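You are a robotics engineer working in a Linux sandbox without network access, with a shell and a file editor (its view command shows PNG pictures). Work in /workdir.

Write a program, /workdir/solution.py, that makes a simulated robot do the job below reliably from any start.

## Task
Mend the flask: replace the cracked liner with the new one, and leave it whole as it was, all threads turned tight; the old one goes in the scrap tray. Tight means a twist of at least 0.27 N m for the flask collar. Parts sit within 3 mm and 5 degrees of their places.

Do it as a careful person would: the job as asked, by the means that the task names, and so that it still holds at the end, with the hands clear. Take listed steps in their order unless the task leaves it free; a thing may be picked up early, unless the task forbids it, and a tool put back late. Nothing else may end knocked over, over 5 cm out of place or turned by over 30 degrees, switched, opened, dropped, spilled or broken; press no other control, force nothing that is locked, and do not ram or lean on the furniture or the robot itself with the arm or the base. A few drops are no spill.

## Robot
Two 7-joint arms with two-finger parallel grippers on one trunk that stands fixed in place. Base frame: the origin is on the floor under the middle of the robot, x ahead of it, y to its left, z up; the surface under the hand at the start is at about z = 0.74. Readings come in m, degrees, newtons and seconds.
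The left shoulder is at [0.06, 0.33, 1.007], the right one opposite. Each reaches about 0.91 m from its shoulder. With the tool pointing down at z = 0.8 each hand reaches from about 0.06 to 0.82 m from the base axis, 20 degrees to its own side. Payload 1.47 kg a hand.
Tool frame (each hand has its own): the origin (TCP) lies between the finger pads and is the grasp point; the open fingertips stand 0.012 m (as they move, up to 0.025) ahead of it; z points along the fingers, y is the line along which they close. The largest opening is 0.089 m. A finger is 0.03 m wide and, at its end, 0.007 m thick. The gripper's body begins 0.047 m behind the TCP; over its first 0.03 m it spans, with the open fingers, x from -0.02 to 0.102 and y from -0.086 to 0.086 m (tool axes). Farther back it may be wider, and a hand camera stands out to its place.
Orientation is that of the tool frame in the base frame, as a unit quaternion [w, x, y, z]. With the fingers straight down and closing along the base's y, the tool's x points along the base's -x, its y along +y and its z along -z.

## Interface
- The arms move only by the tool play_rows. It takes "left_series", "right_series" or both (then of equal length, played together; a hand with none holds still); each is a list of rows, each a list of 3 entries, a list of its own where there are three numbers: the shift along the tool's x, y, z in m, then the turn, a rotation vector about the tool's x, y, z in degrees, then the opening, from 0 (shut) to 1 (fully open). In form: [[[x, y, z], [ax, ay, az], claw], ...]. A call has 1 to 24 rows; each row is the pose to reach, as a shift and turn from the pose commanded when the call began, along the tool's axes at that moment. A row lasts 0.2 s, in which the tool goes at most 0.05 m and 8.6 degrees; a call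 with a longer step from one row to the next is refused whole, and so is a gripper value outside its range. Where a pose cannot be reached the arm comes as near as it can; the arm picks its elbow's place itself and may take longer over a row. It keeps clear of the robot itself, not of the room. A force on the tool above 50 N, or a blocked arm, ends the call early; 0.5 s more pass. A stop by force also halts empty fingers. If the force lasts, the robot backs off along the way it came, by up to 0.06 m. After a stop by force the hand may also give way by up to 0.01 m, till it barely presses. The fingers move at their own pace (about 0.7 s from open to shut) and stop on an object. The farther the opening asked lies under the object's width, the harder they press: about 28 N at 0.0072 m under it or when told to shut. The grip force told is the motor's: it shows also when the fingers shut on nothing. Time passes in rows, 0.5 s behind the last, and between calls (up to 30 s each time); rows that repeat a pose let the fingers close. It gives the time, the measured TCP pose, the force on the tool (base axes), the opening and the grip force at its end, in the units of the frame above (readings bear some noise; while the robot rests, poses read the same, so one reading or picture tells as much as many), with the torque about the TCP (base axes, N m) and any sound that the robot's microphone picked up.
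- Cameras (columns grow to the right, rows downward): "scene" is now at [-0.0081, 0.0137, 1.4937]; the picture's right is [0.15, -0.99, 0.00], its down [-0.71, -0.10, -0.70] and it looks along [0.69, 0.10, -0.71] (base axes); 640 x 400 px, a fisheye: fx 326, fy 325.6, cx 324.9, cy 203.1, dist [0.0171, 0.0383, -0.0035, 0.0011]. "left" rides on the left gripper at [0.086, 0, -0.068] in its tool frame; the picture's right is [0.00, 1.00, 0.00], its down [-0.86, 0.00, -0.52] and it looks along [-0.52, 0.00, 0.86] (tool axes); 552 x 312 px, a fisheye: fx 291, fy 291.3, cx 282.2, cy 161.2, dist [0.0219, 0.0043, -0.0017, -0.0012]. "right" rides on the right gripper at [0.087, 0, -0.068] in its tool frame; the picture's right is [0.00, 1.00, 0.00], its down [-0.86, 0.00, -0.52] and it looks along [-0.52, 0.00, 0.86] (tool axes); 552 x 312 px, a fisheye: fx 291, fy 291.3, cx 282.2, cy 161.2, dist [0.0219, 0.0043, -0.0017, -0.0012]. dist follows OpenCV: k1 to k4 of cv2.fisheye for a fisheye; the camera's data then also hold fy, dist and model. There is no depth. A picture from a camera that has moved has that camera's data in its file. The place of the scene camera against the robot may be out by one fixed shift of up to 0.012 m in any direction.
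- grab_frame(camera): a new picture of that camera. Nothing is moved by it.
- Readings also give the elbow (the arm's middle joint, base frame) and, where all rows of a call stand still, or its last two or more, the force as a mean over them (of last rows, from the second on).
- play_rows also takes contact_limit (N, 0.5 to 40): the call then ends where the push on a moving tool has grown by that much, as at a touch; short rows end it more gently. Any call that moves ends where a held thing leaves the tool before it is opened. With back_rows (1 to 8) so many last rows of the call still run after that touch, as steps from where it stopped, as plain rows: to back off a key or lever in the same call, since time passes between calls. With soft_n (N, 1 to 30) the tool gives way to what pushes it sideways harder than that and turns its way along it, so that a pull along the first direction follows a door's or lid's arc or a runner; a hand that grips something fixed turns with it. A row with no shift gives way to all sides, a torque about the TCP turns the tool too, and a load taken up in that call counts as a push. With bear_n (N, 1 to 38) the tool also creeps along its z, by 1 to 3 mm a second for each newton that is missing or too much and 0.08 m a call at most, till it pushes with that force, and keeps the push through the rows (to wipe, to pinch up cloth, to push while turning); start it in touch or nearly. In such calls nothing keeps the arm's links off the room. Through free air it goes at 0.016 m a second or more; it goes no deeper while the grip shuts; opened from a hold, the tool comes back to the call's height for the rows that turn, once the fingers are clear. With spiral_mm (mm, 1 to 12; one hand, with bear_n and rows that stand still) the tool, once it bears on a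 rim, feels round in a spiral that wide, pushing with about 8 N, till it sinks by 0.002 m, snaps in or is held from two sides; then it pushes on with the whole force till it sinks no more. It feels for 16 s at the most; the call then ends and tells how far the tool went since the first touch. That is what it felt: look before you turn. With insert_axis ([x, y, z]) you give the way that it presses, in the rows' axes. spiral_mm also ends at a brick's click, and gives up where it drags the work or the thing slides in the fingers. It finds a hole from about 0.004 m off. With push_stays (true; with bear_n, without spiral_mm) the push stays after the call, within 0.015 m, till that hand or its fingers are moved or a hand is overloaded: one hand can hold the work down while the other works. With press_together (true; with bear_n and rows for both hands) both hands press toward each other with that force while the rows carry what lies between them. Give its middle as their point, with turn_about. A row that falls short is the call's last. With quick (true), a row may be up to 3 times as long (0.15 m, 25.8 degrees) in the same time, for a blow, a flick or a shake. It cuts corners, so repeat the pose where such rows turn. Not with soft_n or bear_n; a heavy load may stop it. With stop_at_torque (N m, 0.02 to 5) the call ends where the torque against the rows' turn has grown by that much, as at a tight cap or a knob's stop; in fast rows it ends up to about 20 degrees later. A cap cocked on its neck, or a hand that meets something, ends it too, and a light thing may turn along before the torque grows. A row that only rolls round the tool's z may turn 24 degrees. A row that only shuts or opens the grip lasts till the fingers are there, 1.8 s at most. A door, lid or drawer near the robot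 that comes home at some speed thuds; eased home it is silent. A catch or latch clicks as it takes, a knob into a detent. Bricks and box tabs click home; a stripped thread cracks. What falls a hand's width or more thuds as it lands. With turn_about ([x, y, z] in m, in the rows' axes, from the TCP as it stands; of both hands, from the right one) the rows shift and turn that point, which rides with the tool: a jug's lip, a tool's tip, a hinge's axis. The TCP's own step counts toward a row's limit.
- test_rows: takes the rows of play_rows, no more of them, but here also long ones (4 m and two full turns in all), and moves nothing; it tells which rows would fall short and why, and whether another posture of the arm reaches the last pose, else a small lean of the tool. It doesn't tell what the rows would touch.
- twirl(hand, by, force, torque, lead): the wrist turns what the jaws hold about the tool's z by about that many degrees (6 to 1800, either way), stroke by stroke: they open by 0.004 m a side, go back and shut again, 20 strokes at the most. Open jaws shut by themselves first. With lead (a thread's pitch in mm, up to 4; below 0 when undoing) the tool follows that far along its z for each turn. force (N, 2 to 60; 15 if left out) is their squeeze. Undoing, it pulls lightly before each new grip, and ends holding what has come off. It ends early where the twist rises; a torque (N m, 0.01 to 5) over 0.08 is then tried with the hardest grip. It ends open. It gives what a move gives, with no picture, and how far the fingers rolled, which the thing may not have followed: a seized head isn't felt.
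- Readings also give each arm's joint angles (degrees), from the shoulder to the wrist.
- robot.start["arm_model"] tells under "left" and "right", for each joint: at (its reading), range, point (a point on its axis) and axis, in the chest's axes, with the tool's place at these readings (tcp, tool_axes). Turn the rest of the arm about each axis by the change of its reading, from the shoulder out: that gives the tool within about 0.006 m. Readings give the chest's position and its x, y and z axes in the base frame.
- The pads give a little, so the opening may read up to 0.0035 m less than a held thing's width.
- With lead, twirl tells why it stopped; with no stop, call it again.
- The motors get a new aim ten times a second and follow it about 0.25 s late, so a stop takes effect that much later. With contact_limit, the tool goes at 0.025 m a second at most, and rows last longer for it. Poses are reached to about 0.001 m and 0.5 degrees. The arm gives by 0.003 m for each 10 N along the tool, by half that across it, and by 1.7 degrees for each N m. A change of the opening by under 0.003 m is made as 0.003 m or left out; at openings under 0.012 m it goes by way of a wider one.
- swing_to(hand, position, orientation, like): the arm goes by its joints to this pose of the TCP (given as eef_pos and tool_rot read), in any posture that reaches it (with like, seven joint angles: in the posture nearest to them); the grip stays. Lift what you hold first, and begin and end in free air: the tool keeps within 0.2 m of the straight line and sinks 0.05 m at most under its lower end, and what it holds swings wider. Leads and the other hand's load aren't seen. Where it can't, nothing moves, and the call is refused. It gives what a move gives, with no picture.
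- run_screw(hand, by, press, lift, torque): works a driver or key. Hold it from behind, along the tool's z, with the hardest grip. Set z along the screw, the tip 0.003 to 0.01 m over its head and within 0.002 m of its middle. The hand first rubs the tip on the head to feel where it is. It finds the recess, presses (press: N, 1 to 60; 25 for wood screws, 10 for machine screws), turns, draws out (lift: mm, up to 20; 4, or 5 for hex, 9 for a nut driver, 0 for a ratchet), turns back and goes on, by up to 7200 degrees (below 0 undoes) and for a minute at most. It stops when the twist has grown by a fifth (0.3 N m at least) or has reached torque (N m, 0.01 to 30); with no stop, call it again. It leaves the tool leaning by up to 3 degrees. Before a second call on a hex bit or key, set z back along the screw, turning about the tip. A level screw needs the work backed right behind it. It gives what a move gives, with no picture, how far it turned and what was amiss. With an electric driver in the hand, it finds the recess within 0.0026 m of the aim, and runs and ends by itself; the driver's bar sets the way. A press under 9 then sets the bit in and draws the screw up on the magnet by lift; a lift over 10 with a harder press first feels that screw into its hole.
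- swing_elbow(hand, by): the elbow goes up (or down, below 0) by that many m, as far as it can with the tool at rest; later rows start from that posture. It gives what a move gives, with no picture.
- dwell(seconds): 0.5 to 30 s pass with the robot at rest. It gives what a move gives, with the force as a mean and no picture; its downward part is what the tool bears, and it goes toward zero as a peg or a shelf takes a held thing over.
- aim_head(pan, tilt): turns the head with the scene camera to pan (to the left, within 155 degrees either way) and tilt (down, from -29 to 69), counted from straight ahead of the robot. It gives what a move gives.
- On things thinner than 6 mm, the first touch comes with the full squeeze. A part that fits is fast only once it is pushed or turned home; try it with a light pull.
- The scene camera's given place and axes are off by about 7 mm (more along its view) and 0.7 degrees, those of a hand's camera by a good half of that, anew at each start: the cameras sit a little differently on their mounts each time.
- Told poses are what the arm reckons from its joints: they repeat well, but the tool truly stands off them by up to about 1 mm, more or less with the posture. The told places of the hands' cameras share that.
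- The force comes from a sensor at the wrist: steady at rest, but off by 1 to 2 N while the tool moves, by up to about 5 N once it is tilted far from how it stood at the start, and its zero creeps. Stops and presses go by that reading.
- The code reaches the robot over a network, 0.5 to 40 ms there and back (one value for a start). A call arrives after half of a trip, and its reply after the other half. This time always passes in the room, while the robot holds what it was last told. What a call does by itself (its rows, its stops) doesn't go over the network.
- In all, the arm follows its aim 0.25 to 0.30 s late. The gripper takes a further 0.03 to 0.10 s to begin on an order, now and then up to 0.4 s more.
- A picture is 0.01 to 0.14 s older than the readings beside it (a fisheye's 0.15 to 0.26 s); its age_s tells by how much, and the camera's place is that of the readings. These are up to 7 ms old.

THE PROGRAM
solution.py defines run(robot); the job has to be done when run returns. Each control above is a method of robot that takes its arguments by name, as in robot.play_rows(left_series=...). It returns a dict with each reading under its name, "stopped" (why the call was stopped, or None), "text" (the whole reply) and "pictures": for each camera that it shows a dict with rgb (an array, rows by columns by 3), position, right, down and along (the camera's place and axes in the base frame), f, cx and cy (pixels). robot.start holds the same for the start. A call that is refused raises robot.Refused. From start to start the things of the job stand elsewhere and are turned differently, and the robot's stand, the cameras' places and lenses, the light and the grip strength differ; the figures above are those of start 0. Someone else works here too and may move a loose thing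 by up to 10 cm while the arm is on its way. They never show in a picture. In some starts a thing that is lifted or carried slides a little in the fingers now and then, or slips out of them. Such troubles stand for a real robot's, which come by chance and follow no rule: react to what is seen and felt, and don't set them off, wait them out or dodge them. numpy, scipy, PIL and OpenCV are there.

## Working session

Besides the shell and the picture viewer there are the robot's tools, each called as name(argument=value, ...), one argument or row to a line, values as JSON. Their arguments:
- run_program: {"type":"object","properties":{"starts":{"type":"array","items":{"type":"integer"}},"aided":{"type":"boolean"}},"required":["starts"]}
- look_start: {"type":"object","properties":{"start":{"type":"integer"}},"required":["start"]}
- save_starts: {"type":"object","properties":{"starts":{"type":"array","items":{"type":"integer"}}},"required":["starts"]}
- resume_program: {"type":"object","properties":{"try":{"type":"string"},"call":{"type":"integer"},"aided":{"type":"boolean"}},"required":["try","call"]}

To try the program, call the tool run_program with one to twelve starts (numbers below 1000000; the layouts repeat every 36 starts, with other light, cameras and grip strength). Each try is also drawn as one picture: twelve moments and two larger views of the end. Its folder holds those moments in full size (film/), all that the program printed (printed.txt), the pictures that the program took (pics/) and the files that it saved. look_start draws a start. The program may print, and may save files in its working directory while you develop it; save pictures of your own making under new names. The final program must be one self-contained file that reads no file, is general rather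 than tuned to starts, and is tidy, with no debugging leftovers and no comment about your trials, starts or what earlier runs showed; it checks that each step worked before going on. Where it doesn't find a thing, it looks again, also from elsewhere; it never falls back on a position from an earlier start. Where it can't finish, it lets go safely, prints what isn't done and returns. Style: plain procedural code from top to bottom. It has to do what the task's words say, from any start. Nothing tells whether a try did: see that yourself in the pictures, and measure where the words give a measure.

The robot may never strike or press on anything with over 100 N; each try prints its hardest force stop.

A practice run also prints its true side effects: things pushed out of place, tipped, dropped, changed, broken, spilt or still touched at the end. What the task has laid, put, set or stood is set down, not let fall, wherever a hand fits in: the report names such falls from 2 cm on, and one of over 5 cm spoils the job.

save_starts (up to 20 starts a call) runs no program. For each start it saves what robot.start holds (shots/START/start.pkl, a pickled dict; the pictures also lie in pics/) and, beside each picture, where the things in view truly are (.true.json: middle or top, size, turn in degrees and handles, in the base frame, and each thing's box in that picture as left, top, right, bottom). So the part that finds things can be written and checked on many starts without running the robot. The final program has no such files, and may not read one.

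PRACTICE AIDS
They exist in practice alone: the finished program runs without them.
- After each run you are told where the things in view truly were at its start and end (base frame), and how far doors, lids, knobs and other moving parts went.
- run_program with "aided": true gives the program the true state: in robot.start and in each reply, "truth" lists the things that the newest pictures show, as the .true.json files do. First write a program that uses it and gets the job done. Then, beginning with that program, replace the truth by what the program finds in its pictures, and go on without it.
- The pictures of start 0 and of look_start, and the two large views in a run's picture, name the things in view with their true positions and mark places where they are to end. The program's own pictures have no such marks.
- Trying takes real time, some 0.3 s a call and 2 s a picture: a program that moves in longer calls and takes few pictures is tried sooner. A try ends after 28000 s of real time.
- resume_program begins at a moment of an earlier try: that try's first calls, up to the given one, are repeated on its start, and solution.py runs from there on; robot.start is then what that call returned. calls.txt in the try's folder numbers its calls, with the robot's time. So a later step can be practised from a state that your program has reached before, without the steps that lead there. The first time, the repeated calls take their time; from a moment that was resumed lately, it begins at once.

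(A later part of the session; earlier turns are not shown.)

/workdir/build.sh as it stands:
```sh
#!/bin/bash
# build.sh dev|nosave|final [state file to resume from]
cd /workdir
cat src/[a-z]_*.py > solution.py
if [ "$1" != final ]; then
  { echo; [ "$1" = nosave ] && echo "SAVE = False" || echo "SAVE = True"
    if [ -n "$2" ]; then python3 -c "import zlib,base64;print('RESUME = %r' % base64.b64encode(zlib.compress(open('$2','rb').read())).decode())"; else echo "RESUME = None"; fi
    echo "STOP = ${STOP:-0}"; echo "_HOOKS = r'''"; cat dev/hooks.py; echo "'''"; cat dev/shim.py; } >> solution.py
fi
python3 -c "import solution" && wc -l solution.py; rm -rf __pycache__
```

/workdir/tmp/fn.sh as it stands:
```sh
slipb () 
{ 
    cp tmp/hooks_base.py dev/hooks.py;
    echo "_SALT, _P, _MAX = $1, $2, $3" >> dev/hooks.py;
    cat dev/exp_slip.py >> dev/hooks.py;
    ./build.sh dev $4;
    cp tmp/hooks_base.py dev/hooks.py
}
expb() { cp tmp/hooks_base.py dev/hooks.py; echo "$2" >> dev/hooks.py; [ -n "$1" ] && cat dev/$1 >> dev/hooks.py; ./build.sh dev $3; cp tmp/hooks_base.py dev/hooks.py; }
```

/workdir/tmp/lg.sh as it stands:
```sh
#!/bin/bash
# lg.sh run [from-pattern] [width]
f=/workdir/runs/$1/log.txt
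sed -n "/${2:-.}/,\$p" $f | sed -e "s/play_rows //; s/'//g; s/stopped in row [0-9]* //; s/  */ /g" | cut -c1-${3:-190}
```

```bash
cd /workdir; cat >> tmp/fn.sh <<'EOF'
ev() { for d in $(ls -d runs/$1_start* | sort -t t -k3 -n); do echo -n "${d##*start}: "; grep -E "SLIP|!! rec|recovered|let_go|room$|pushed|aside|withdrew|above 50|overload|too (high|large)|Traceback|blocked" $d/log.txt | sed 's/  */ /g; s/ left the hand//; s/^ *[0-9]* //; s/!! //; s/recover \(.*\) the \1/rec \1/; s/recovered.*/ok/' | cut -c1-70 | tr '\n' '|' | cut -c1-${2:-700}; echo; done; }
EOF
. tmp/fn.sh; ev 058 | grep -v '^$'; tmp/lg.sh 058_start101 "SLIP cup" 150 | head -24;  tmp/lg.sh 058_start106 "SLIP cup" 150 | head -30
```

```text
100: #117 SLIP stopper [0.435 0.079 1. ]|#119 rec stopper|#154 ok|#311 SLIP seal [0.374 0.471 0.844]|#313 rec seal|#343 ok|#366 SLIP seal [0.378 0.453 0.862]|#368 rec seal|#399 ok|#570 withdrew|
101: #96 SLIP cup [0.407 0.122 1.006]|#98 rec cup|#207 withdrew|#294 == let_go|
102: #95 SLIP cup [0.45 0.094 1.005]|#97 rec cup|#132 ok|#208 SLIP seal [0.445 0.146 0.979]|#210 rec seal|#268 ok|#506 withdrew|
103: #317 SLIP collar [0.451 0.352 0.86 ]|#319 rec collar|#341 ok|#467 rec cup does not stand where it should|#489 ok|#516 rec cup does not stand where it should|#538 ok|#592 withdrew|
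104: #140 SLIP collar [0.434 0.081 0.999]|#142 rec collar|#181 ok|#234 SLIP old liner [0.435 0.083 1.049]|#236 rec old liner|#275 ok|#505 withdrew|#544 SLIP old liner [0.459 0.137 0.992]|#546 rec old liner|#612 ok|
105: #41 SLIP flask|#332 SLIP collar [0.436 0.48 0.871]|#334 rec collar|#355 ok|#380 rec collar|#401 ok|#545 withdrew|
106: #97 SLIP cup [0.398 0.173 1.005]|#99 rec cup|#222 withdrew|#337 == let_go|
107: #185 SLIP seal [0.439 0.198 0.976]|#187 rec seal|#244 ok|#257 SLIP old liner [0.438 0.077 0.997]|#259 rec old liner|#300 ok|#510 withdrew|#542 SLIP old liner [0.392 0.529 0.973]|#544 rec old liner|#606 ok|
108: #317 SLIP collar [0.322 0.4 0.857]|#319 rec collar|#341 ok|#441 SLIP cup [0.371 0.247 0.869]|#443 rec cup|#466 ok|#530 withdrew|
109: #208 SLIP old liner [0.457 0.225 1.067]|#210 rec old liner|#251 ok|#348 SLIP collar [0.611 0.152 0.899]|#350 rec collar|#372 ok|#510 withdrew|
110: #140 SLIP collar [0.435 0.08 1.035]|#142 rec collar|#180 ok|#236 SLIP old liner [0.435 0.079 0.997]|#238 rec old liner|#278 ok|#380 SLIP collar [0.406 0.282 0.92 ]|#382 rec collar|#444 moved aside old liner|#444 made room|#502 ok|#641 withdrew|
111: #41 SLIP flask|#141 SLIP collar [0.436 0.082 1.006]|#143 rec collar|#182 ok|#469 withdrew|
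 147 #96 !! SLIP cup [0.407 0.122 1.006]
 147 #97 [move, go_to, set_down] [heard: thud] L [0.4006, 0.1327, 1.0047] w 0.0632 R [0.4339, 0.0783, 0.8198]
 150 #98 !! recover cup the cup left the hand
 170 #115 free v21 cup 3 [0.4342 0.1127 0.9514] elev -84 brg 110 score 0.09 w -118 true [0.129, 0.407, 0.768] 91
 199 #119 free v22 cup 1 [0.2833 0.3448 0.7744] elev -3 brg 158 score 0.08 w -38 true [0.129, 0.407, 0.768] 91
 210 #122 free v23 cup 1 [0.3082 0.3824 0.7716] elev 5 brg 65 score 0.05 w -43 true [0.129, 0.407, 0.768] 91
 222 #125 free v24 cup 1 [ 0.2907 -0.3105 0.7733] elev 3 brg 116 score 0.10 w -18 true [0.129, 0.407, 0.768] 91
 233 #128 free v25 cup 1 [ 0.8059 -0.0246 0.812 ] elev 75 brg 22 score 0.46 w 15 true [0.129, 0.407, 0.768] 91
 263 #142 free v28 cup 3 [ 0.8374 -0.0358 0.7703] elev 70 brg 155 score 0.44 w -1 true [0.129, 0.407, 0.768] 91
 263 #142 free v28 cup 1 [0.814 0.0909 0.7928] elev 2 brg -170 score 0.54 w 22 true [0.129, 0.407, 0.768] 91
 296 #157 free v31 cup 3 [0.8264 0.0844 0.7651] elev -83 brg -155 score 0.26 w -64 true [0.129, 0.407, 0.768] 91
 305 #161 free v32 cup 1 [0.8063 0.1809 0.8055] elev -8 brg -85 score 0.13 w -29 true [0.129, 0.407, 0.768] 91
 317 #164 free v33 cup 1 [0.2877 0.7505 0.7727] elev 9 brg 89 score 0.11 w -32 true [0.129, 0.407, 0.768] 91
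 332 #167 free v34 cup 1 [0.8976 0.2714 0.815 ] elev 76 brg 151 score 0.60 w 26 true [0.129, 0.407, 0.768] 91
 360 #181 free v37 cup 3 [0.9437 0.2777 0.7786] elev 5 brg -179 score 0.23 w -38 true [0.129, 0.407, 0.768] 91
 360 #181 free v37 cup 1 [0.9428 0.2479 0.7678] elev 77 brg 24 score 0.48 w 16 true [0.129, 0.407, 0.768] 91
 395 #198 free v40 cup 3 [0.9238 0.266 0.7787] elev 1 brg 110 score 0.10 w -61 true [0.129, 0.407, 0.768] 91
 402 #202 free v41 cup 1 [0.5454 0.7527 0.7727] elev -24 brg 54 score 0.05 w -43 true [0.129, 0.407, 0.768] 91
 422 #207 withdrew
 426 #211 free v42 cup 1 [0.184 0.1161 0.7861] elev -17 brg -0 score 0.02 w -25 true [0.129, 0.407, 0.768] 91
 436 #214 free v43 cup 1 [0.4474 0.0472 0.773 ] elev -2 brg -22 score 0.22 w -7 true [0.129, 0.407, 0.768] 91
 447 #217 free v44 cup 1 [ 0.2947 -0.0496 0.7727] elev -12 brg -170 score 0.17 w -22 true [0.129, 0.407, 0.768] 91
 458 #220 free v45 cup 1 [ 0.8057 -0.0248 0.8122] elev 75 brg 24 score 0.49 w 17 true [0.129, 0.407, 0.768] 91
 486 #234 free v48 cup 3 [ 0.8527 -0.0287 0.7789] elev 20 brg -173 score 0.44 w 20 true [0.129, 0.407, 0.768] 91
 157 #97 !! SLIP cup [0.398 0.173 1.005]
 157 #98 [move, go_to, set_down] [heard: thud] L [0.3921, 0.1849, 1.0054] w 0.0636 R [0.4342, 0.079, 0.8202]
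 157 #99 [move, go_to, set_down] [heard: thud, thud] L [0.3925, 0.1852, 1.005] w 0.0 R [0.4342, 0.0789, 0.8202]
 160 #99 !! recover cup the cup left the hand
 181 #116 free v21 cup 3 [0.4249 0.0742 0.9342] elev 72 brg 121 score 0.23 w -38 true [0.781, 0.39, 0.078] 90
 210 #120 free v22 cup 1 [0.23 0.2477 0.7721] elev -21 brg 0 score 0.65 w 30 true [0.781, 0.39, 0.078] 90
 238 #134 free v25 cup 3 [0.2506 0.2519 0.774 ] elev 2 brg -178 score 0.03 w -94 true [0.781, 0.39, 0.078] 90
 238 #134 free v25 cup 1 [0.2247 0.3275 0.7838] elev 11 brg -5 score 0.26 w -4 true [0.781, 0.39, 0.078] 90
 256 #138 free v26 cup 1 [0.2263 0.1895 0.793 ] elev -14 brg -1 score 0.42 w 11 true [0.781, 0.39, 0.078] 90
 284 #152 free v29 cup 3 [0.2154 0.1619 0.7635] elev -87 brg 128 score 0.19 w -92 true [0.781, 0.39, 0.078] 90
 284 #152 free v29 cup 1 [0.2345 0.0476 0.7986] elev 1 brg 6 score 0.17 w -12 true [0.781, 0.39, 0.078] 90
 302 #156 free v30 cup 1 [0.8755 0.1977 0.7938] elev 1 brg 173 score 0.61 w 28 true [0.781, 0.39, 0.078] 90
 329 #170 free v33 cup 3 [0.8808 0.1709 0.7679] elev -4 brg -91 score 0.28 w -37 true [0.781, 0.39, 0.078] 90
 329 #170 free v33 cup 1 [0.8686 0.3093 0.7882] elev 4 brg -104 score 0.23 w -6 true [0.781, 0.39, 0.078] 90
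 348 #174 free v34 cup 1 [ 0.5949 -0.2784 0.767 ] elev -1 brg 12 score 0.23 w -12 true [0.781, 0.39, 0.078] 90
 361 #177 free v35 cup 1 [0.4677 0.0859 0.7733] elev 0 brg -110 score 0.18 w -11 true [0.781, 0.39, 0.078] 90
 375 #180 free v36 cup 1 [0.1893 0.4934 0.7684] elev 3 brg -96 score 0.55 w 42 true [0.781, 0.39, 0.078] 90
 375 #180 free v36 cup 1 [0.2305 0.4441 0.7904] elev 3 brg -2 score 0.37 w 6 true [0.781, 0.39, 0.078] 90
 412 #194 free v39 cup 3 [0.2232 0.4464 0.7699] elev -6 brg 1 score 0.25 w -47 true [0.781, 0.39, 0.078] 90
 423 #198 free v40 cup 1 [0.9425 0.4011 0.8038] elev -64 brg 161 score 0.37 w 12 true [0.781, 0.39, 0.078] 90
 452 #213 free v43 cup 3 [0.9264 0.3947 0.7843] elev 7 brg 148 score 0.04 w -70 true [0.781, 0.39, 0.078] 90
 452 #213 free v43 cup 1 [0.8694 0.2843 0.7908] elev -10 brg -87 score 0.12 w -31 true [0.781, 0.39, 0.078] 90
 470 #217 free v44 cup 1 [0.5448 0.295 0.772 ] elev 2 brg -17 score 0.07 w -20 true [0.781, 0.39, 0.078] 90
 486 #222 withdrew
 491 #226 free v45 cup 1 [0.2252 0.149 0.7686] elev -6 brg -1 score 0.52 w 19 true [0.781, 0.39, 0.078] 90
 518 #240 free v48 cup 3 [0.2206 0.1247 0.7695] elev -2 brg 0 score 0.16 w -59 true [0.781, 0.39, 0.078] 90
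 518 #240 free v48 cup 1 [ 0.226 -0.1725 0.7689] elev -7 brg 3 score 0.53 w 20 true [0.781, 0.39, 0.078] 90
 551 #255 free v51 cup 3 [ 0.2211 -0.1484 0.7743] elev -1 brg 1 score 0.18 w -63 true [0.781, 0.39, 0.078] 90
 560 #259 free v52 cup 1 [ 0.2328 -0.2192 0.8072] elev -16 brg 2 score 0.49 w 17 true [0.781, 0.39, 0.078] 90
 588 #273 free v55 cup 3 [ 0.2217 -0.1897 0.7731] elev -3 brg 1 score 0.19 w -50 true [0.781, 0.39, 0.078] 90
```

```bash
cd /workdir && cat build.sh && wc -l src/*.py && cat src/a_head.py src/b_parts.py
```

```text
#!/bin/bash
# build.sh dev|nosave|final [state file to resume from]
cd /workdir
cat src/[a-z]_*.py > solution.py
if [ "$1" != final ]; then
  { echo; [ "$1" = nosave ] && echo "SAVE = False" || echo "SAVE = True"
    if [ -n "$2" ]; then python3 -c "import zlib,base64;print('RESUME = %r' % base64.b64encode(zlib.compress(open('$2','rb').read())).decode())"; else echo "RESUME = None"; fi
    echo "STOP = ${STOP:-0}"; echo "_HOOKS = r'''"; cat dev/hooks.py; echo "'''"; cat dev/shim.py; } >> solution.py
fi
python3 -c "import solution" && wc -l solution.py; rm -rf __pycache__
   26 src/a_head.py
   85 src/b_parts.py
  266 src/c_vision.py
  189 src/d_find.py
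  135 src/e_move.py
  160 src/f_plan.py
  227 src/g_right.py
  189 src/h_left.py
  220 src/i_recover.py
  209 src/j_job.py
 1706 total
"""Mend the flask: swap its cracked liner for the new one.

The right hand holds the shell from the side at a clear work spot. The left hand takes the flask apart and builds it
up again. Parts are found by fitting their outlines, as bodies of revolution, to the edges in the pictures.
"""
from types import SimpleNamespace

import cv2
import numpy as np
from scipy import ndimage
from scipy.optimize import least_squares
from scipy.spatial.transform import Rotation

UP = np.array([0.0, 0.0, 1.0])
TABLE = 0.740
TRAY = (0.125, 0.06)                      # half its length and width
TRAY_FLOOR, TRAY_RIM = 0.744, 0.768
CELL = 0.004                              # of the map of the table
SHOULDER = {'left': np.array([0.06, 0.33, 1.007]), 'right': np.array([0.06, -0.33, 1.007])}
WIDE = 0.0889                             # the grippers' full opening
SIDE_GRIP = TABLE + 0.080                 # the fingers pass between the handle's bars at this height
SIDE_POSTURE = [-28, 76, 60, 130, 153, 62, 125]   # right arm with its wrist housing turned up, off the table
DIP = 7                                   # the right hand dips by this much to keep its wrist over the tray's rim
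LEAN = 30                                 # the left hand leans by this much to reach the liners
LOOKOUTS = [(0.42, 0.52), (0.66, 0.52), (0.66, 0.25), (0.42, 0.16), (0.78, 0.35), (0.62, 0.0), (0.42, -0.1)]

# Each part as it sits in the whole flask, in mm: the profile's corners (radius, height over the flask's foot,
# 1 for a crease that shows as an edge), further circles that show, and circles on which its colour shows.
PARTS = {
    'shell': dict(profile=[(43, 0, 1), (43, 5, 1), (40, 6, 1), (40, 122, 1), (38, 122.1, 1), (38, 136, 1)],
                  circles=[(35, 136)], colour='orange', skin=[(40, 40), (40, 105)]),
    'liner': dict(profile=[(26, 8, 0), (32.5, 20, 0), (32.5, 136, 1), (16.2, 162, 1), (16.1, 184.5, 0), (15, 186, 0)],
                  circles=[(12.4, 185.5)], colour=None, skin=[]),
    'seal': dict(profile=[(22.3, 158, 1), (22.3, 170, 1)],
                 circles=[(17.3, 158), (17.3, 170)], colour='cream', skin=[(20, 158), (20, 170)]),
    'collar': dict(profile=[(41, 122, 1), (41, 140, 0), (39, 148, 0), (34, 160, 0), (25, 176, 1), (24, 176.1, 0),
                            (24, 194, 1)],
                   circles=[(17, 194)], colour='black', skin=[(30, 122), (36, 156)]),
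    'stopper': dict(profile=[(10, 174, 1), (12.5, 194, 0), (19.4, 194.1, 1), (19.4, 209, 0), (17, 212, 0)],
                    circles=[], colour='red', skin=[(16, 194), (20, 203), (12, 212)]),
    'cup': dict(profile=[(28.3, 176, 1), (27.5, 220, 0), (25.5, 222, 0)],
                circles=[(25.5, 176)], colour='orange', skin=[(15, 176), (28, 200), (15, 222)]),
}
WHOLE = ['shell', 'collar', 'cup']

# How each part is handled. Lengths are in m, heights count from the flask's foot.
#   grip, beside: the grasp point's height and its distance from the part's axis (the seal is taken by its wall)
#   gape, width:  the opening before and after gripping
#   sure:         the match from which on a close look is believed
#   guide, play:  the parts on which it is centred, and how far off it still goes in
#   entry, rest:  how far over its place it first meets the flask, and how far the hand can lower it unforced
#   span, push:   the opening and the force (N) with which the fingertips press on its top
#   lies, waists: the slopes (degrees) at which it comes to lie, and the heights at which it can then be gripped
#   lean:         how far the hand leans (degrees) to stand it up again
HANDLING = {
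    'cup': SimpleNamespace(
        grip=0.209, beside=0, gape=0.081, width=0.0558, sure=0.7, guide=['collar', 'stopper'], play=0.0017,
        entry=0.037, rest=0, span=0, push=8, lies=[-1], waists=[0.203], lean=42),
    'stopper': SimpleNamespace(
        grip=0.2205, beside=0, gape=0.064, width=0.0392, sure=0.7, guide=['collar'], play=0.002,
        entry=0.021, rest=0.007, span=0, push=30, lies=[0, 25], waists=[0.204], lean=52),
    'collar': SimpleNamespace(
        grip=0.202, beside=0, gape=0.073, width=0.048, sure=0.48, guide=['liner'], play=0.0008,
        entry=0.066, rest=0.01, span=0.033, push=5, lies=[-17], waists=[0.14], lean=53),
    'seal': SimpleNamespace(
        grip=0.1872, beside=-0.015, gape=0.023, width=0.0115, sure=0.65, guide=['liner'], play=0.0012,
        entry=0.03, rest=0.024, span=0.039, push=6, lies=[0, 60], waists=[], lean=40),
    'liner': SimpleNamespace(
        grip=0.191, beside=0, gape=0.058, width=0.0329, sure=0.45, guide=['shell'], play=0.003,
        entry=0.129, rest=0.002, span=0.022, push=5, lies=[0], waists=[0.1, 0.045], lean=65),
}

# What is known at present: readings, where things are, what the hands hold.
now = SimpleNamespace()


class Stuck(Exception):
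    """The job cannot go on."""


class Astray(Exception):
    """A thing has left the hand, or is not where it should be."""


def part_of(thing):
    return thing.split()[-1]


def ways(thing):
    return HANDLING[part_of(thing)]


def profile(thing):
    """The radii and heights of a thing's corners, in m."""
    return np.array(PARTS[part_of(thing)]['profile'])[:, :2].T / 1000


def extent(thing):
    """The radius of a thing and the heights of its foot and top over its origin."""
    radii, heights = profile(thing)
    return radii.max(), heights[0], heights[-1]


def mid_height(thing):
    return np.mean(extent(thing)[1:])


def within(thing, points, margin):
    """Which points, given in a thing's own frame, lie inside it or within margin of its side."""
    radii, heights = profile(thing)
    return np.hypot(points[..., 0], points[..., 1]) < np.interp(points[..., 2], heights, radii + margin, 0, 0)
```

```bash
cd /workdir && cat src/c_vision.py src/d_find.py
```

```text
# ---------------------------------------------------------------- geometry

def unit(v):
    return v / np.linalg.norm(v, axis=-1, keepdims=True)


def heading(degrees):
    return np.array([np.cos(np.radians(degrees)), np.sin(np.radians(degrees)), 0.0])


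def bearing(v):
    return np.degrees(np.arctan2(v[1], v[0]))


def frame(z, x):
    """Rotation matrix with this z axis and an x axis as near as can be to the one given."""
    z = unit(np.asarray(z, float))
    x = unit(x - z * (x @ z))
    return np.column_stack([x, np.cross(z, x), z])


def turn(degrees):
    return Rotation.from_rotvec(degrees, degrees=True).as_matrix()


def swivel(a, b):
    """The least turn that takes the direction a to the direction b."""
    about = np.cross(a, b) + 1e-12
    return turn(unit(about) * np.degrees(np.arctan2(np.linalg.norm(about), a @ b)))


def wrap(degrees):
    return (degrees + 180) % 360 - 180


def at_height(p, z):
    return np.array([p[0], p[1], z], float)


def apart(a, b):
    return np.hypot(a[0] - b[0], a[1] - b[1])


# ---------------------------------------------------------------- pictures

def develop(picture, tool=None, width=None):
    """A picture with its edge images. A hand's picture also keeps where the fingers were."""
    rgb = cv2.GaussianBlur(picture['rgb'].astype(np.float32), (0, 0), 0.9)
    gx, gy = cv2.Sobel(rgb, -1, 1, 0) / 8, cv2.Sobel(rgb, -1, 0, 1) / 8
    tensor = np.dstack([(gx * gx).sum(2), (gx * gy).sum(2), (gy * gy).sum(2)])
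    energy = tensor[..., 0] + tensor[..., 2]
    noise = 6 + 6 * np.percentile(energy, 30)
    grain = np.dstack([tensor[..., 0] - tensor[..., 2], 2 * tensor[..., 1]]) / (energy + noise)[..., None]
    return SimpleNamespace(
        rgb=rgb, tensor=tensor, noise=noise, grain=grain, blur=0, tool=tool, width=width, floor=0,
        eye=np.array(picture['position'], float),
        axes=unit(np.array([picture['right'], picture['down'], picture['along']], float)),
        focal=np.array([picture['f'], picture['fy']]), centre=np.array([picture['cx'], picture['cy']]),
        dist=picture['dist'])


def remounted(view, error):
    """The view with its camera shifted (m) and turned (degrees) along its own axes."""
    return SimpleNamespace(**{**vars(view), 'eye': view.eye + error[:3] @ view.axes,
                              'axes': turn(error[3:6]).T @ view.axes})


def without(view, cylinders):
    """The view with the edges wiped out where it shows these upright cylinders (x, y, radius, top)."""
    keep = np.ones(view.rgb.shape[:2] + (1,), np.float32)
    for x, y, radius, top in cylinders:
        rims = np.concatenate([circle(radius, z, 0.015)[0] for z in (TABLE, top)]) + [x, y, 0]
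        cv2.fillConvexPoly(keep, cv2.convexHull(pixels(view, rims).astype(np.int32)), 0)
    return SimpleNamespace(**{**vars(view), 'grain': view.grain * keep, 'tensor': view.tensor * keep, 'blur': 0})


def pixels(view, points):
    c = (points - view.eye) @ view.axes.T
    r = np.hypot(c[..., 0], c[..., 1]) + 1e-12
    angle = np.arctan2(r, c[..., 2])
    a2, k = angle * angle, view.dist
    scale = angle * (1 + a2 * (k[0] + a2 * (k[1] + a2 * (k[2] + a2 * k[3])))) / r
    return view.centre + view.focal * c[..., :2] * scale[..., None]


def sample(image, uv):
    flat = np.zeros((uv[..., 0].size // 512 * 512 + 512, 2), np.float32)
    flat[:uv[..., 0].size] = uv.reshape(-1, 2)
    values = cv2.remap(image, flat.reshape(-1, 512, 2), None, cv2.INTER_LINEAR)
    values = values.reshape(len(flat), -1)
    return values[:uv[..., 0].size].reshape(uv.shape[:-1] + values.shape[1:])


def in_sight(view, points):
    """Which points lie in the picture and not behind the camera's own fingers."""
    uv = pixels(view, points)
    seen = ((uv > 2) & (uv < np.array(view.rgb.shape[1::-1]) - 3)).all(-1) & (points[..., 2] > view.floor)
    if view.tool is not None:
        p, eye = (points - view.tool[0]) @ view.tool[1], (view.eye - view.tool[0]) @ view.tool[1]
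        for x in (0.016, 0.0, -0.016):
            share = (eye[0] - x) / np.maximum(eye[0] - p[..., 0], 1e-6)
            q = eye + share[..., None] * (p - eye)
            out, back = np.abs(q[..., 1]) - view.width / 2, finger_reach(view.width) - q[..., 2]
            thickness = np.interp(back, [0.009, 0.011, 0.025, 0.045], [0.010, 0.017, 0.02, 0.06])
            seen &= ~((share < 1.05) & (out > -0.0015) & (out < thickness) & (back > -0.003))
    return seen


def finger_reach(width):
    """How far the fingertips stand ahead of the grasp point."""
    return np.interp(1000 * width, [0, 14, 25, 37, 55, 80, 89], [24.3, 25.2, 25.2, 24.3, 22, 15.4, 12]) / 1000


def is_colour(rgb, colour):
    red, green, blue = np.moveaxis(rgb, -1, 0)
    high, low = rgb.max(-1), rgb.min(-1)
    if colour == 'orange':
        return (red > 1.25 * green) & (green > 1.15 * blue) & (red > 40)
    if colour == 'red':
        return (red > 1.4 * green) & (green < 1.35 * blue + 5) & (red > 30)
    if colour == 'cream':
        return (low > 80) & (low > 0.65 * high)
    return (high < 110) & (high - low < 30)


# ---------------------------------------------------------------- outlines

def circle(radius, height, spacing=0.003):
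    phi = np.linspace(0, 2 * np.pi, max(12, int(2 * np.pi * radius / spacing)), endpoint=False)
    cos, sin = np.cos(phi), np.sin(phi)
    return np.column_stack([radius * cos, radius * sin, height + 0 * phi]), np.column_stack([-sin, cos, 0 * phi])


def hidden_by(names, points, eye):
    """Which points, given in the parts' own frame, lie behind these parts."""
    way = unit(eye - points)
    steps = np.array([1.5, 3, 5, 8, 11, 15, 20, 26, 33, 41, 50, 60, 75, 90, 110, 135, 160]) / 1000
    q = points[:, None] + steps[:, None] * way[:, None]
    return np.any([within(name, q, -0.0003).any(1) for name in names], axis=0)


def mirrored_horizon(name, eye, up):
    """Points and directions of the lines at which a shiny part begins to mirror the room instead of the table."""
    r, h = profile(name)
    heights = np.arange(h[0], h[-1], 0.003)[:, None, None]
    radial = circle(1, 0, 0.05)[0]
    slope = (np.interp(heights + 1e-4, h, r) - np.interp(heights, h, r)) / 1e-4
    points, normals = np.interp(heights, h, r) * radial + heights * UP, unit(radial - slope * UP)
    rays = unit(points - eye)
    facing = (rays * normals).sum(-1)
    room = rays @ up - 2 * facing * (normals @ up) > -0.15
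    line = (room != np.roll(room, 1, axis=1)) & (facing < -0.1)
    return points[line], unit(UP + slope * radial)[line]


def outline(names, origin, axis, eye):
    """Points on the edges that these parts show from the eye, the edges' directions, and points of known colour."""
    basis = frame(axis, eye - origin + 1e-6)
    local_eye = (eye - origin) @ basis
    away, _, high = local_eye
    edges, skins = [], []
    for name in names:
        part = PARTS[part_of(name)]
        r, h = profile(name)
        dr, dh = np.diff(r, prepend=0, append=0), np.diff(h, prepend=h[0], append=h[-1])
        for i in range(len(r)):
            p, t = circle(r[i], h[i])
            facing = [dh[j] * (away * t[:, 1] - r[i]) - dr[j] * (high - h[i]) > 0 for j in (i, i + 1)]
            keep = (facing[0] | facing[1]) if part['profile'][i][2] else (facing[0] != facing[1])
            edges.append((p[keep], t[keep]))
            cos = (r[i] + dr[i] / dh[i] * (high - h[i])) / away if i else 1
            if abs(cos) < 1:
                count = round(np.hypot(dr[i], dh[i]) / 0.003)
                back = (np.arange(count) + 0.5) / max(count, 1)
                for sin in (np.sqrt(1 - cos * cos), -np.sqrt(1 - cos * cos)):
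                    step = np.array([dr[i] * cos, dr[i] * sin, dh[i]])
                    p = np.array([r[i] * cos, r[i] * sin, h[i]]) - back[:, None] * step
                    edges.append((p, np.tile(unit(step), (count, 1))))
        edges += [circle(a / 1000, b / 1000) for a, b in part['circles']]
        if name == 'new liner' and abs(axis[2]) < 0.5:
            edges.append(mirrored_horizon(name, local_eye, UP @ basis))
        for a, b in part['skin']:
            p = circle(a / 1000, b / 1000, 0.008)[0]
            p = p[~hidden_by(names, p, local_eye)]
            skins.append((part['colour'], origin + p @ basis.T))
    points, tangents = (np.concatenate(v) for v in zip(*edges))
    shown = ~hidden_by(names, points, local_eye)
    return origin + points[shown] @ basis.T, tangents[shown] @ basis.T, skins


def normals_in(view, points, tangents):
    uv = pixels(view, points)
    along = unit(pixels(view, points + 1e-4 * tangents) - uv + 1e-9)
    return uv, np.stack([-along[..., 1], along[..., 0]], -1)


def match(view, shape, shifts=np.zeros((1, 3)), blur=0.0):
    """How well an outline lies on the picture's edges and colours, from 0 to 1, at each of these shifts."""
    points, tangents, skins = shape
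    moved = points + shifts[:, None]
    seen = in_sight(view, moved)
    n = normals_in(view, points, tangents)[1]
    grain = sample(blurred_grain(view, blur), pixels(view, moved))
    agreement = grain[..., 0] * (n[:, 0] ** 2 - n[:, 1] ** 2) + grain[..., 1] * 2 * n[:, 0] * n[:, 1]
    score = (agreement * seen).sum(1) / np.maximum(seen.sum(1), 0.55 * (points[:, 2] > view.floor).sum() + 1)
    right, shown = np.ones(len(shifts)), np.ones(len(shifts))
    for colour, skin in skins:
        if len(skin):
            moved = skin + shifts[:, None]
            seen = in_sight(view, moved)
            right += (is_colour(sample(view.rgb, pixels(view, moved)), colour) & seen).sum(1)
            shown += seen.sum(1)
    return score * np.minimum(1, 1.5 * right / shown)


def blurred_grain(view, blur):
    if not blur:
        return view.grain
    if view.blur != blur:
        view.blur, view.soft_grain = blur, cv2.GaussianBlur(view.grain, (0, 0), blur)
    return view.soft_grain


def nearest_edges(view, points, tangents, reach):
    """For each outline point: the pixel of the edge that lies across it within reach, its normal and a weight."""
    uv, n = normals_in(view, points, tangents)
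    offsets = np.arange(-reach - 1, reach + 1.01, 0.5)
    t = sample(view.tensor, uv[:, None] + offsets[:, None] * n[:, None])
    across = t[..., 0] * n[:, :1] ** 2 + 2 * t[..., 1] * n[:, :1] * n[:, 1:] + t[..., 2] * n[:, 1:] ** 2
    clear = np.maximum(2 * across - t[..., 0] - t[..., 2], 0) / (t[..., 0] + t[..., 2] + 2 * view.noise)
    strength = np.sqrt(np.maximum(across, 0))
    before, here, after = strength[:, :-2], strength[:, 1:-1], strength[:, 2:]
    merit = ((here > before) & (here >= after)) * clear[:, 1:-1] * here ** 0.3 * np.exp(-(offsets[1:-1] / reach) ** 2)
    best = (np.arange(len(uv)), merit.argmax(1))
    bend = np.minimum(before[best] - 2 * here[best] + after[best], -1e-6)
    offset = offsets[1:-1][best[1]] + np.clip(0.25 * (before[best] - after[best]) / bend, -0.5, 0.5)
    weight = clear[:, 1:-1][best] * (merit[best] > 0) * in_sight(view, points)
    return uv + offset[:, None] * n, n, weight


def fit(scene, spread, reaches=(6, 4, 2.5, 2)):
    """Adjusts parameters, which start at zero and are expected within spread, till the outlines lie on edges.

    scene(parameters) gives a list of (view, part names, origin, axis).
    """
    spread = np.array(spread, float)
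    x = np.zeros(len(spread))
    for reach in reaches:
        found = []
        for view, names, origin, axis in scene(x * spread):
            points, tangents, _ = outline(names, origin, axis, view.eye)
            local = (points - origin) @ frame(axis, view.eye - origin + 1e-6)
            found.append((local, *nearest_edges(view, points, tangents, reach)))

        def misses(x):
            out = [x]
            for (view, _, origin, axis), (local, uv, n, weight) in zip(scene(x * spread), found):
                points = origin + local @ frame(axis, view.eye - origin + 1e-6).T
                miss = ((pixels(view, points) - uv) * n).sum(1) / (0.25 * reach)
                out.append(np.sign(miss) * np.sqrt(weight * np.log1p(miss * miss)))
            return np.concatenate(out)

        x = least_squares(misses, x, method='lm', max_nfev=12 * (len(x) + 1)).x
    return x * spread


# ---------------------------------------------------------------- finding things

def settle(views, names, origin):
    """The place of upright parts, refined from a close guess, and how well they match there."""
    shift = fit(lambda s: [(v, names, origin + [*s, 0], UP) for v in views], [0.02, 0.02], (5, 3, 2))
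    origin = origin + [*shift, 0]
    return origin, best_views([match(v, outline(names, origin, UP, v.eye)) for v in views])[0]


def best_views(scores):
    """The mean over the better half of the views, since not every view shows every place."""
    return np.sort(scores, axis=0)[len(scores) // 2:].mean(0)


def scan(views, names, origin, axis, radius, taken=()):
    """Rough places, the best first, for parts shifted level by up to radius, but not to the places taken."""
    top = origin + axis * np.mean([extent(name)[2] for name in names])
    step = 2.5 * np.mean([np.linalg.norm(v.eye - top) / v.focal[0] for v in views])
    cell = step * (np.mgrid[:13, :13, :1].reshape(3, -1).T - [6, 6, 0])
    count = int(np.ceil(radius / (13 * step) - 0.5))
    found = []
    for tile in 13 * step * np.mgrid[-count:count + 1, -count:count + 1, :1].reshape(3, -1).T:
        if np.linalg.norm(tile) < radius + 9 * step:
            scores = best_views([match(v, outline(names, origin + tile, axis, v.eye), cell, 1.5) for v in views])
            for place in taken:
                scores[np.linalg.norm((origin + tile + cell - place)[:, :2], axis=1) < 0.05] = -1
            found.append((origin + tile + cell[scores.argmax()], scores.max()))
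    return sorted(found, key=lambda f: -f[1])


def search(views, names, near, radius, taken=()):
    """The best place for upright parts within radius of near, and how well they match there."""
    rough = scan(views, names, near, UP, radius, taken)[:4]
    return max((settle(views, names, origin) for origin, _ in rough), key=lambda f: f[1])


def lowest(thing, axis):
    """The height of a thing's lowest point over its origin."""
    radii, heights = profile(thing)
    return (heights * axis[2] - radii * np.hypot(axis[0], axis[1])).min()


def resting_poses(thing, spot):
    """The ways (origin, axis) in which a thing may rest on a level top with its middle over this spot."""
    axes = [UP] if part_of(thing) in ('liner', 'seal') else [UP, -UP]
    axes += [unit(heading(degrees) + UP * np.tan(np.radians(slope)))
             for slope in ways(thing).lies for degrees in range(0, 360, 20)]
    return [(at_height(spot - axis * mid_height(thing), spot[2] - lowest(thing, axis)), axis) for axis in axes]


def perched_poses(thing, foot):
    """The ways (origin, axis) in which a thing may have come down on the flask that stands here."""
    axes = [UP] + [turn(tilt * heading(degrees)) @ UP for tilt in (16, 34) for degrees in range(0, 360, 40)]
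    return [(foot + UP * (mid_height(thing) + z) - axis * mid_height(thing), axis)
            for z in np.linspace(0, max(ways(thing).entry, 0.04), 8) for axis in axes]


def settle_freely(views, thing, origin, axis):
    """A thing's pose, refined from a close guess, with its match and the weight of the edges that speak for it."""
    height, across = mid_height(thing), frame(axis, np.array([0.9, 0.3, 0.2]))[:, :2]

    def pose(x):
        tilted = unit(axis + across @ x[3:])
        moved = origin + x[:3] + height * (axis - tilted)
        return at_height(moved, max(moved[2], TABLE - 0.001 - lowest(thing, tilted))), tilted

    origin, axis = pose(fit(lambda x: [(v, [thing], *pose(x)) for v in views], [0.01, 0.01, 0.01, 0.2, 0.2]))
    shapes = [outline([thing], origin, axis, v.eye) for v in views]
    scores = np.array([match(v, shape)[0] for v, shape in zip(views, shapes)])
    return SimpleNamespace(origin=origin, axis=axis, middle=origin + height * axis, score=best_views(scores),
                           weight=(scores - 0.3) @ [len(shape[0]) for shape in shapes])


def likeliest(views, thing, poses, radius, taken):
    """The likeliest pose of a thing, from these poses shifted level by up to radius, but not to the places taken."""
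    rough = [(*scan(views, [thing], origin, axis, radius, [p - axis * mid_height(thing) for p in taken])[0], axis)
             for origin, axis in poses]
    rough.sort(key=lambda r: -r[1])
    return max((settle_freely(views, thing, origin, axis) for origin, _, axis in rough[:6]), key=lambda f: f.weight)


def search_freely(views, thing, poses, radius, taken=()):
    """Like likeliest, with a second thought on which way a lying liner or the cup points."""
    found = likeliest(views, thing, poses, radius, taken)
    if part_of(thing) == 'liner' and found.axis[2] < 0.5:
        axes = [heading(bearing(found.axis) + degrees) for degrees in (-6, 0, 6, 174, 180, 186)]
        return likeliest(views, thing, [(found.middle - a * mid_height(thing), a) for a in axes], 0.045, taken)
    if thing == 'cup' and is_reversed(views, found):
        return settle_freely(views, thing, 2 * found.middle - found.origin, -found.axis)
    return found


def is_reversed(views, cup):
    """Whether the dark inside of the cup shows at the other end than its outline suggests."""
    basis, length = frame(cup.axis, np.array([0.9, 0.3, 0.2])), np.ptp(profile('cup')[1])
    doubt = 0
    for view in views:
        skin = sample(view.rgb, pixels(view, cup.middle + circle(0.026, 0)[0] @ basis.T))[:, 0]
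        for sign in (-1, 1):
            end = cup.middle + sign * length / 2 * cup.axis
            inside = sample(view.rgb, pixels(view, end + circle(0.014, 0)[0] @ basis.T))[:, 0]
            facing = max(sign * unit(view.eye - end) @ cup.axis - 0.1, 0)
            doubt += sign * facing * (0.72 - np.median(inside) / (np.percentile(skin, 80) + 1))
    return doubt > 0


def mounting_error(sightings, names):
    """How a hand camera truly sits, from differently turned (view, flask origin) pairs; the flask's place and match."""
    views, origins = zip(*sightings)
    middle = np.mean(origins, axis=0)
    marks = [outline(names, origin, UP, v.eye)[0] - origin for v, origin in sightings]
    spread = np.array([0.004] * 3 + [0.5] * 3 + [0.02] * 2)

    def misses(x):
        x = x * spread
        return np.concatenate([x / spread] + [
            (pixels(remounted(v, x), middle + [*x[6:], 0] + m[::8]) - pixels(v, origin + m[::8])).ravel() / 3
            for v, origin, m in zip(views, origins, marks)])

    rough = least_squares(misses, np.zeros(8)).x * spread
    x = rough + fit(lambda d: [(remounted(v, rough + d), names, middle + [*(rough + d)[6:], 0], UP) for v in views],
                    spread, (5, 3, 2, 2))
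    origin = middle + [*x[6:], 0]
    views = [remounted(v, x) for v in views]
    return x[:6], origin, np.mean([match(v, outline(names, origin, UP, v.eye)) for v in views])


def handle_bearing(sightings):
    """The direction in which the handle points, from (view, flask origin) pairs."""
    path = np.array([(0.046, 0.028), (0.074, 0.028), (0.081, 0.036), (0.081, 0.099), (0.074, 0.107), (0.046, 0.107)])
    bearings = np.arange(0, 360, 3)
    scores = np.zeros(len(bearings))
    for view, origin in sightings:
        for i, degrees in enumerate(bearings):
            corners = path[:, :1] * heading(degrees) + path[:, 1:] * UP
            bars = [np.linspace(corners[k], corners[k + 1], n) for k, n in ((0, 6), (2, 14), (4, 6))]
            line, along = np.concatenate(bars), np.concatenate([np.tile(unit(b[1] - b[0]), (len(b), 1)) for b in bars])
            shown = ~hidden_by(WHOLE, line, view.eye - origin)
            line, along = origin + line[shown], along[shown]
            if len(line):
                side = 0.006 * unit(np.cross(along, view.eye - line))
                shape = np.concatenate([line + side, line - side]), np.tile(along, (2, 1)), [('black', line)]
                scores[i] += shown.mean() * match(view, shape, blur=1.0)[0]
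    return bearings[ndimage.gaussian_filter1d(scores, 1, mode='wrap').argmax()]


def ground_grid(z):
    """Points of the level plane in front of the robot, a map cell apart."""
    x, y = np.mgrid[0.1:1.05:CELL, -0.6:0.9:CELL]
    return np.dstack([x, y, z + 0 * x])


def find_tray(view, near):
    """The middle of the tray, the bearing of its long side and how well it matches."""
    grid = ground_grid(TRAY_RIM)
    seen = in_sight(view, grid)
    rgb = sample(view.rgb, pixels(view, grid))
    gx, gy = cv2.Sobel(rgb, -1, 0, 1) / 8, cv2.Sobel(rgb, -1, 1, 0) / 8
    xx, xy, yy = (gx * gx).sum(2), (gx * gy).sum(2), (gy * gy).sum(2)
    grain = [(g * seen / (xx + yy + 4 * view.noise)).astype(np.float32) for g in (xx - yy, 2 * xy)]
    dark = (is_colour(rgb, 'black') & seen).astype(np.float32)
    u, v = np.mgrid[-36:37, -36:37] * CELL
    best = SimpleNamespace(score=-1)
    for degrees in range(-90, 90, 3):
        cos, sin = heading(degrees)[:2]
        a, b = np.abs(u * cos + v * sin) - TRAY[0], np.abs(v * cos - u * sin) - TRAY[1]
        ends, sides = [np.exp(-((c + 0.003) / 0.005) ** 2) * (d < -0.01) for c, d in ((a, b), (b, a))]
        inside = (np.maximum(a, b) < -0.025) * 1.0
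        along = grain[0] * (cos * cos - sin * sin) + grain[1] * 2 * cos * sin
        score = (0.4 * cv2.filter2D(along, -1, ends / ends.sum()) - 0.6 * cv2.filter2D(along, -1, sides / sides.sum()))
        score = score * (0.5 + 0.5 * cv2.filter2D(dark, -1, inside / inside.sum()))
        score = score * (np.linalg.norm((grid - near)[..., :2], axis=-1) < 0.45)
        if score.max() > best.score:
            best = SimpleNamespace(middle=grid.reshape(-1, 3)[score.argmax()], bearing=degrees, score=score.max())
    return best


def bare_table(view, near):
    """The map cells that this picture shows as bare table: the largest plain patch around a point on it."""
    grid = ground_grid(TABLE)
    uv = pixels(view, grid)
    soft = cv2.GaussianBlur(np.log(view.rgb + 10), (0, 0), 1.0)
    slope = np.sqrt((cv2.Sobel(soft, -1, 1, 0) ** 2 + cv2.Sobel(soft, -1, 0, 1) ** 2).mean(2)) / 8
    plain = (sample(cv2.dilate(slope, np.ones((2, 2))), uv)[..., 0] < 0.022) & in_sight(view, grid)
    patches = ndimage.label(ndimage.binary_opening(plain, iterations=2))[0]
    around = patches[np.linalg.norm((grid - near)[..., :2], axis=-1) < 0.25]
    return patches == np.bincount(around[around > 0], minlength=2).argmax()
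```

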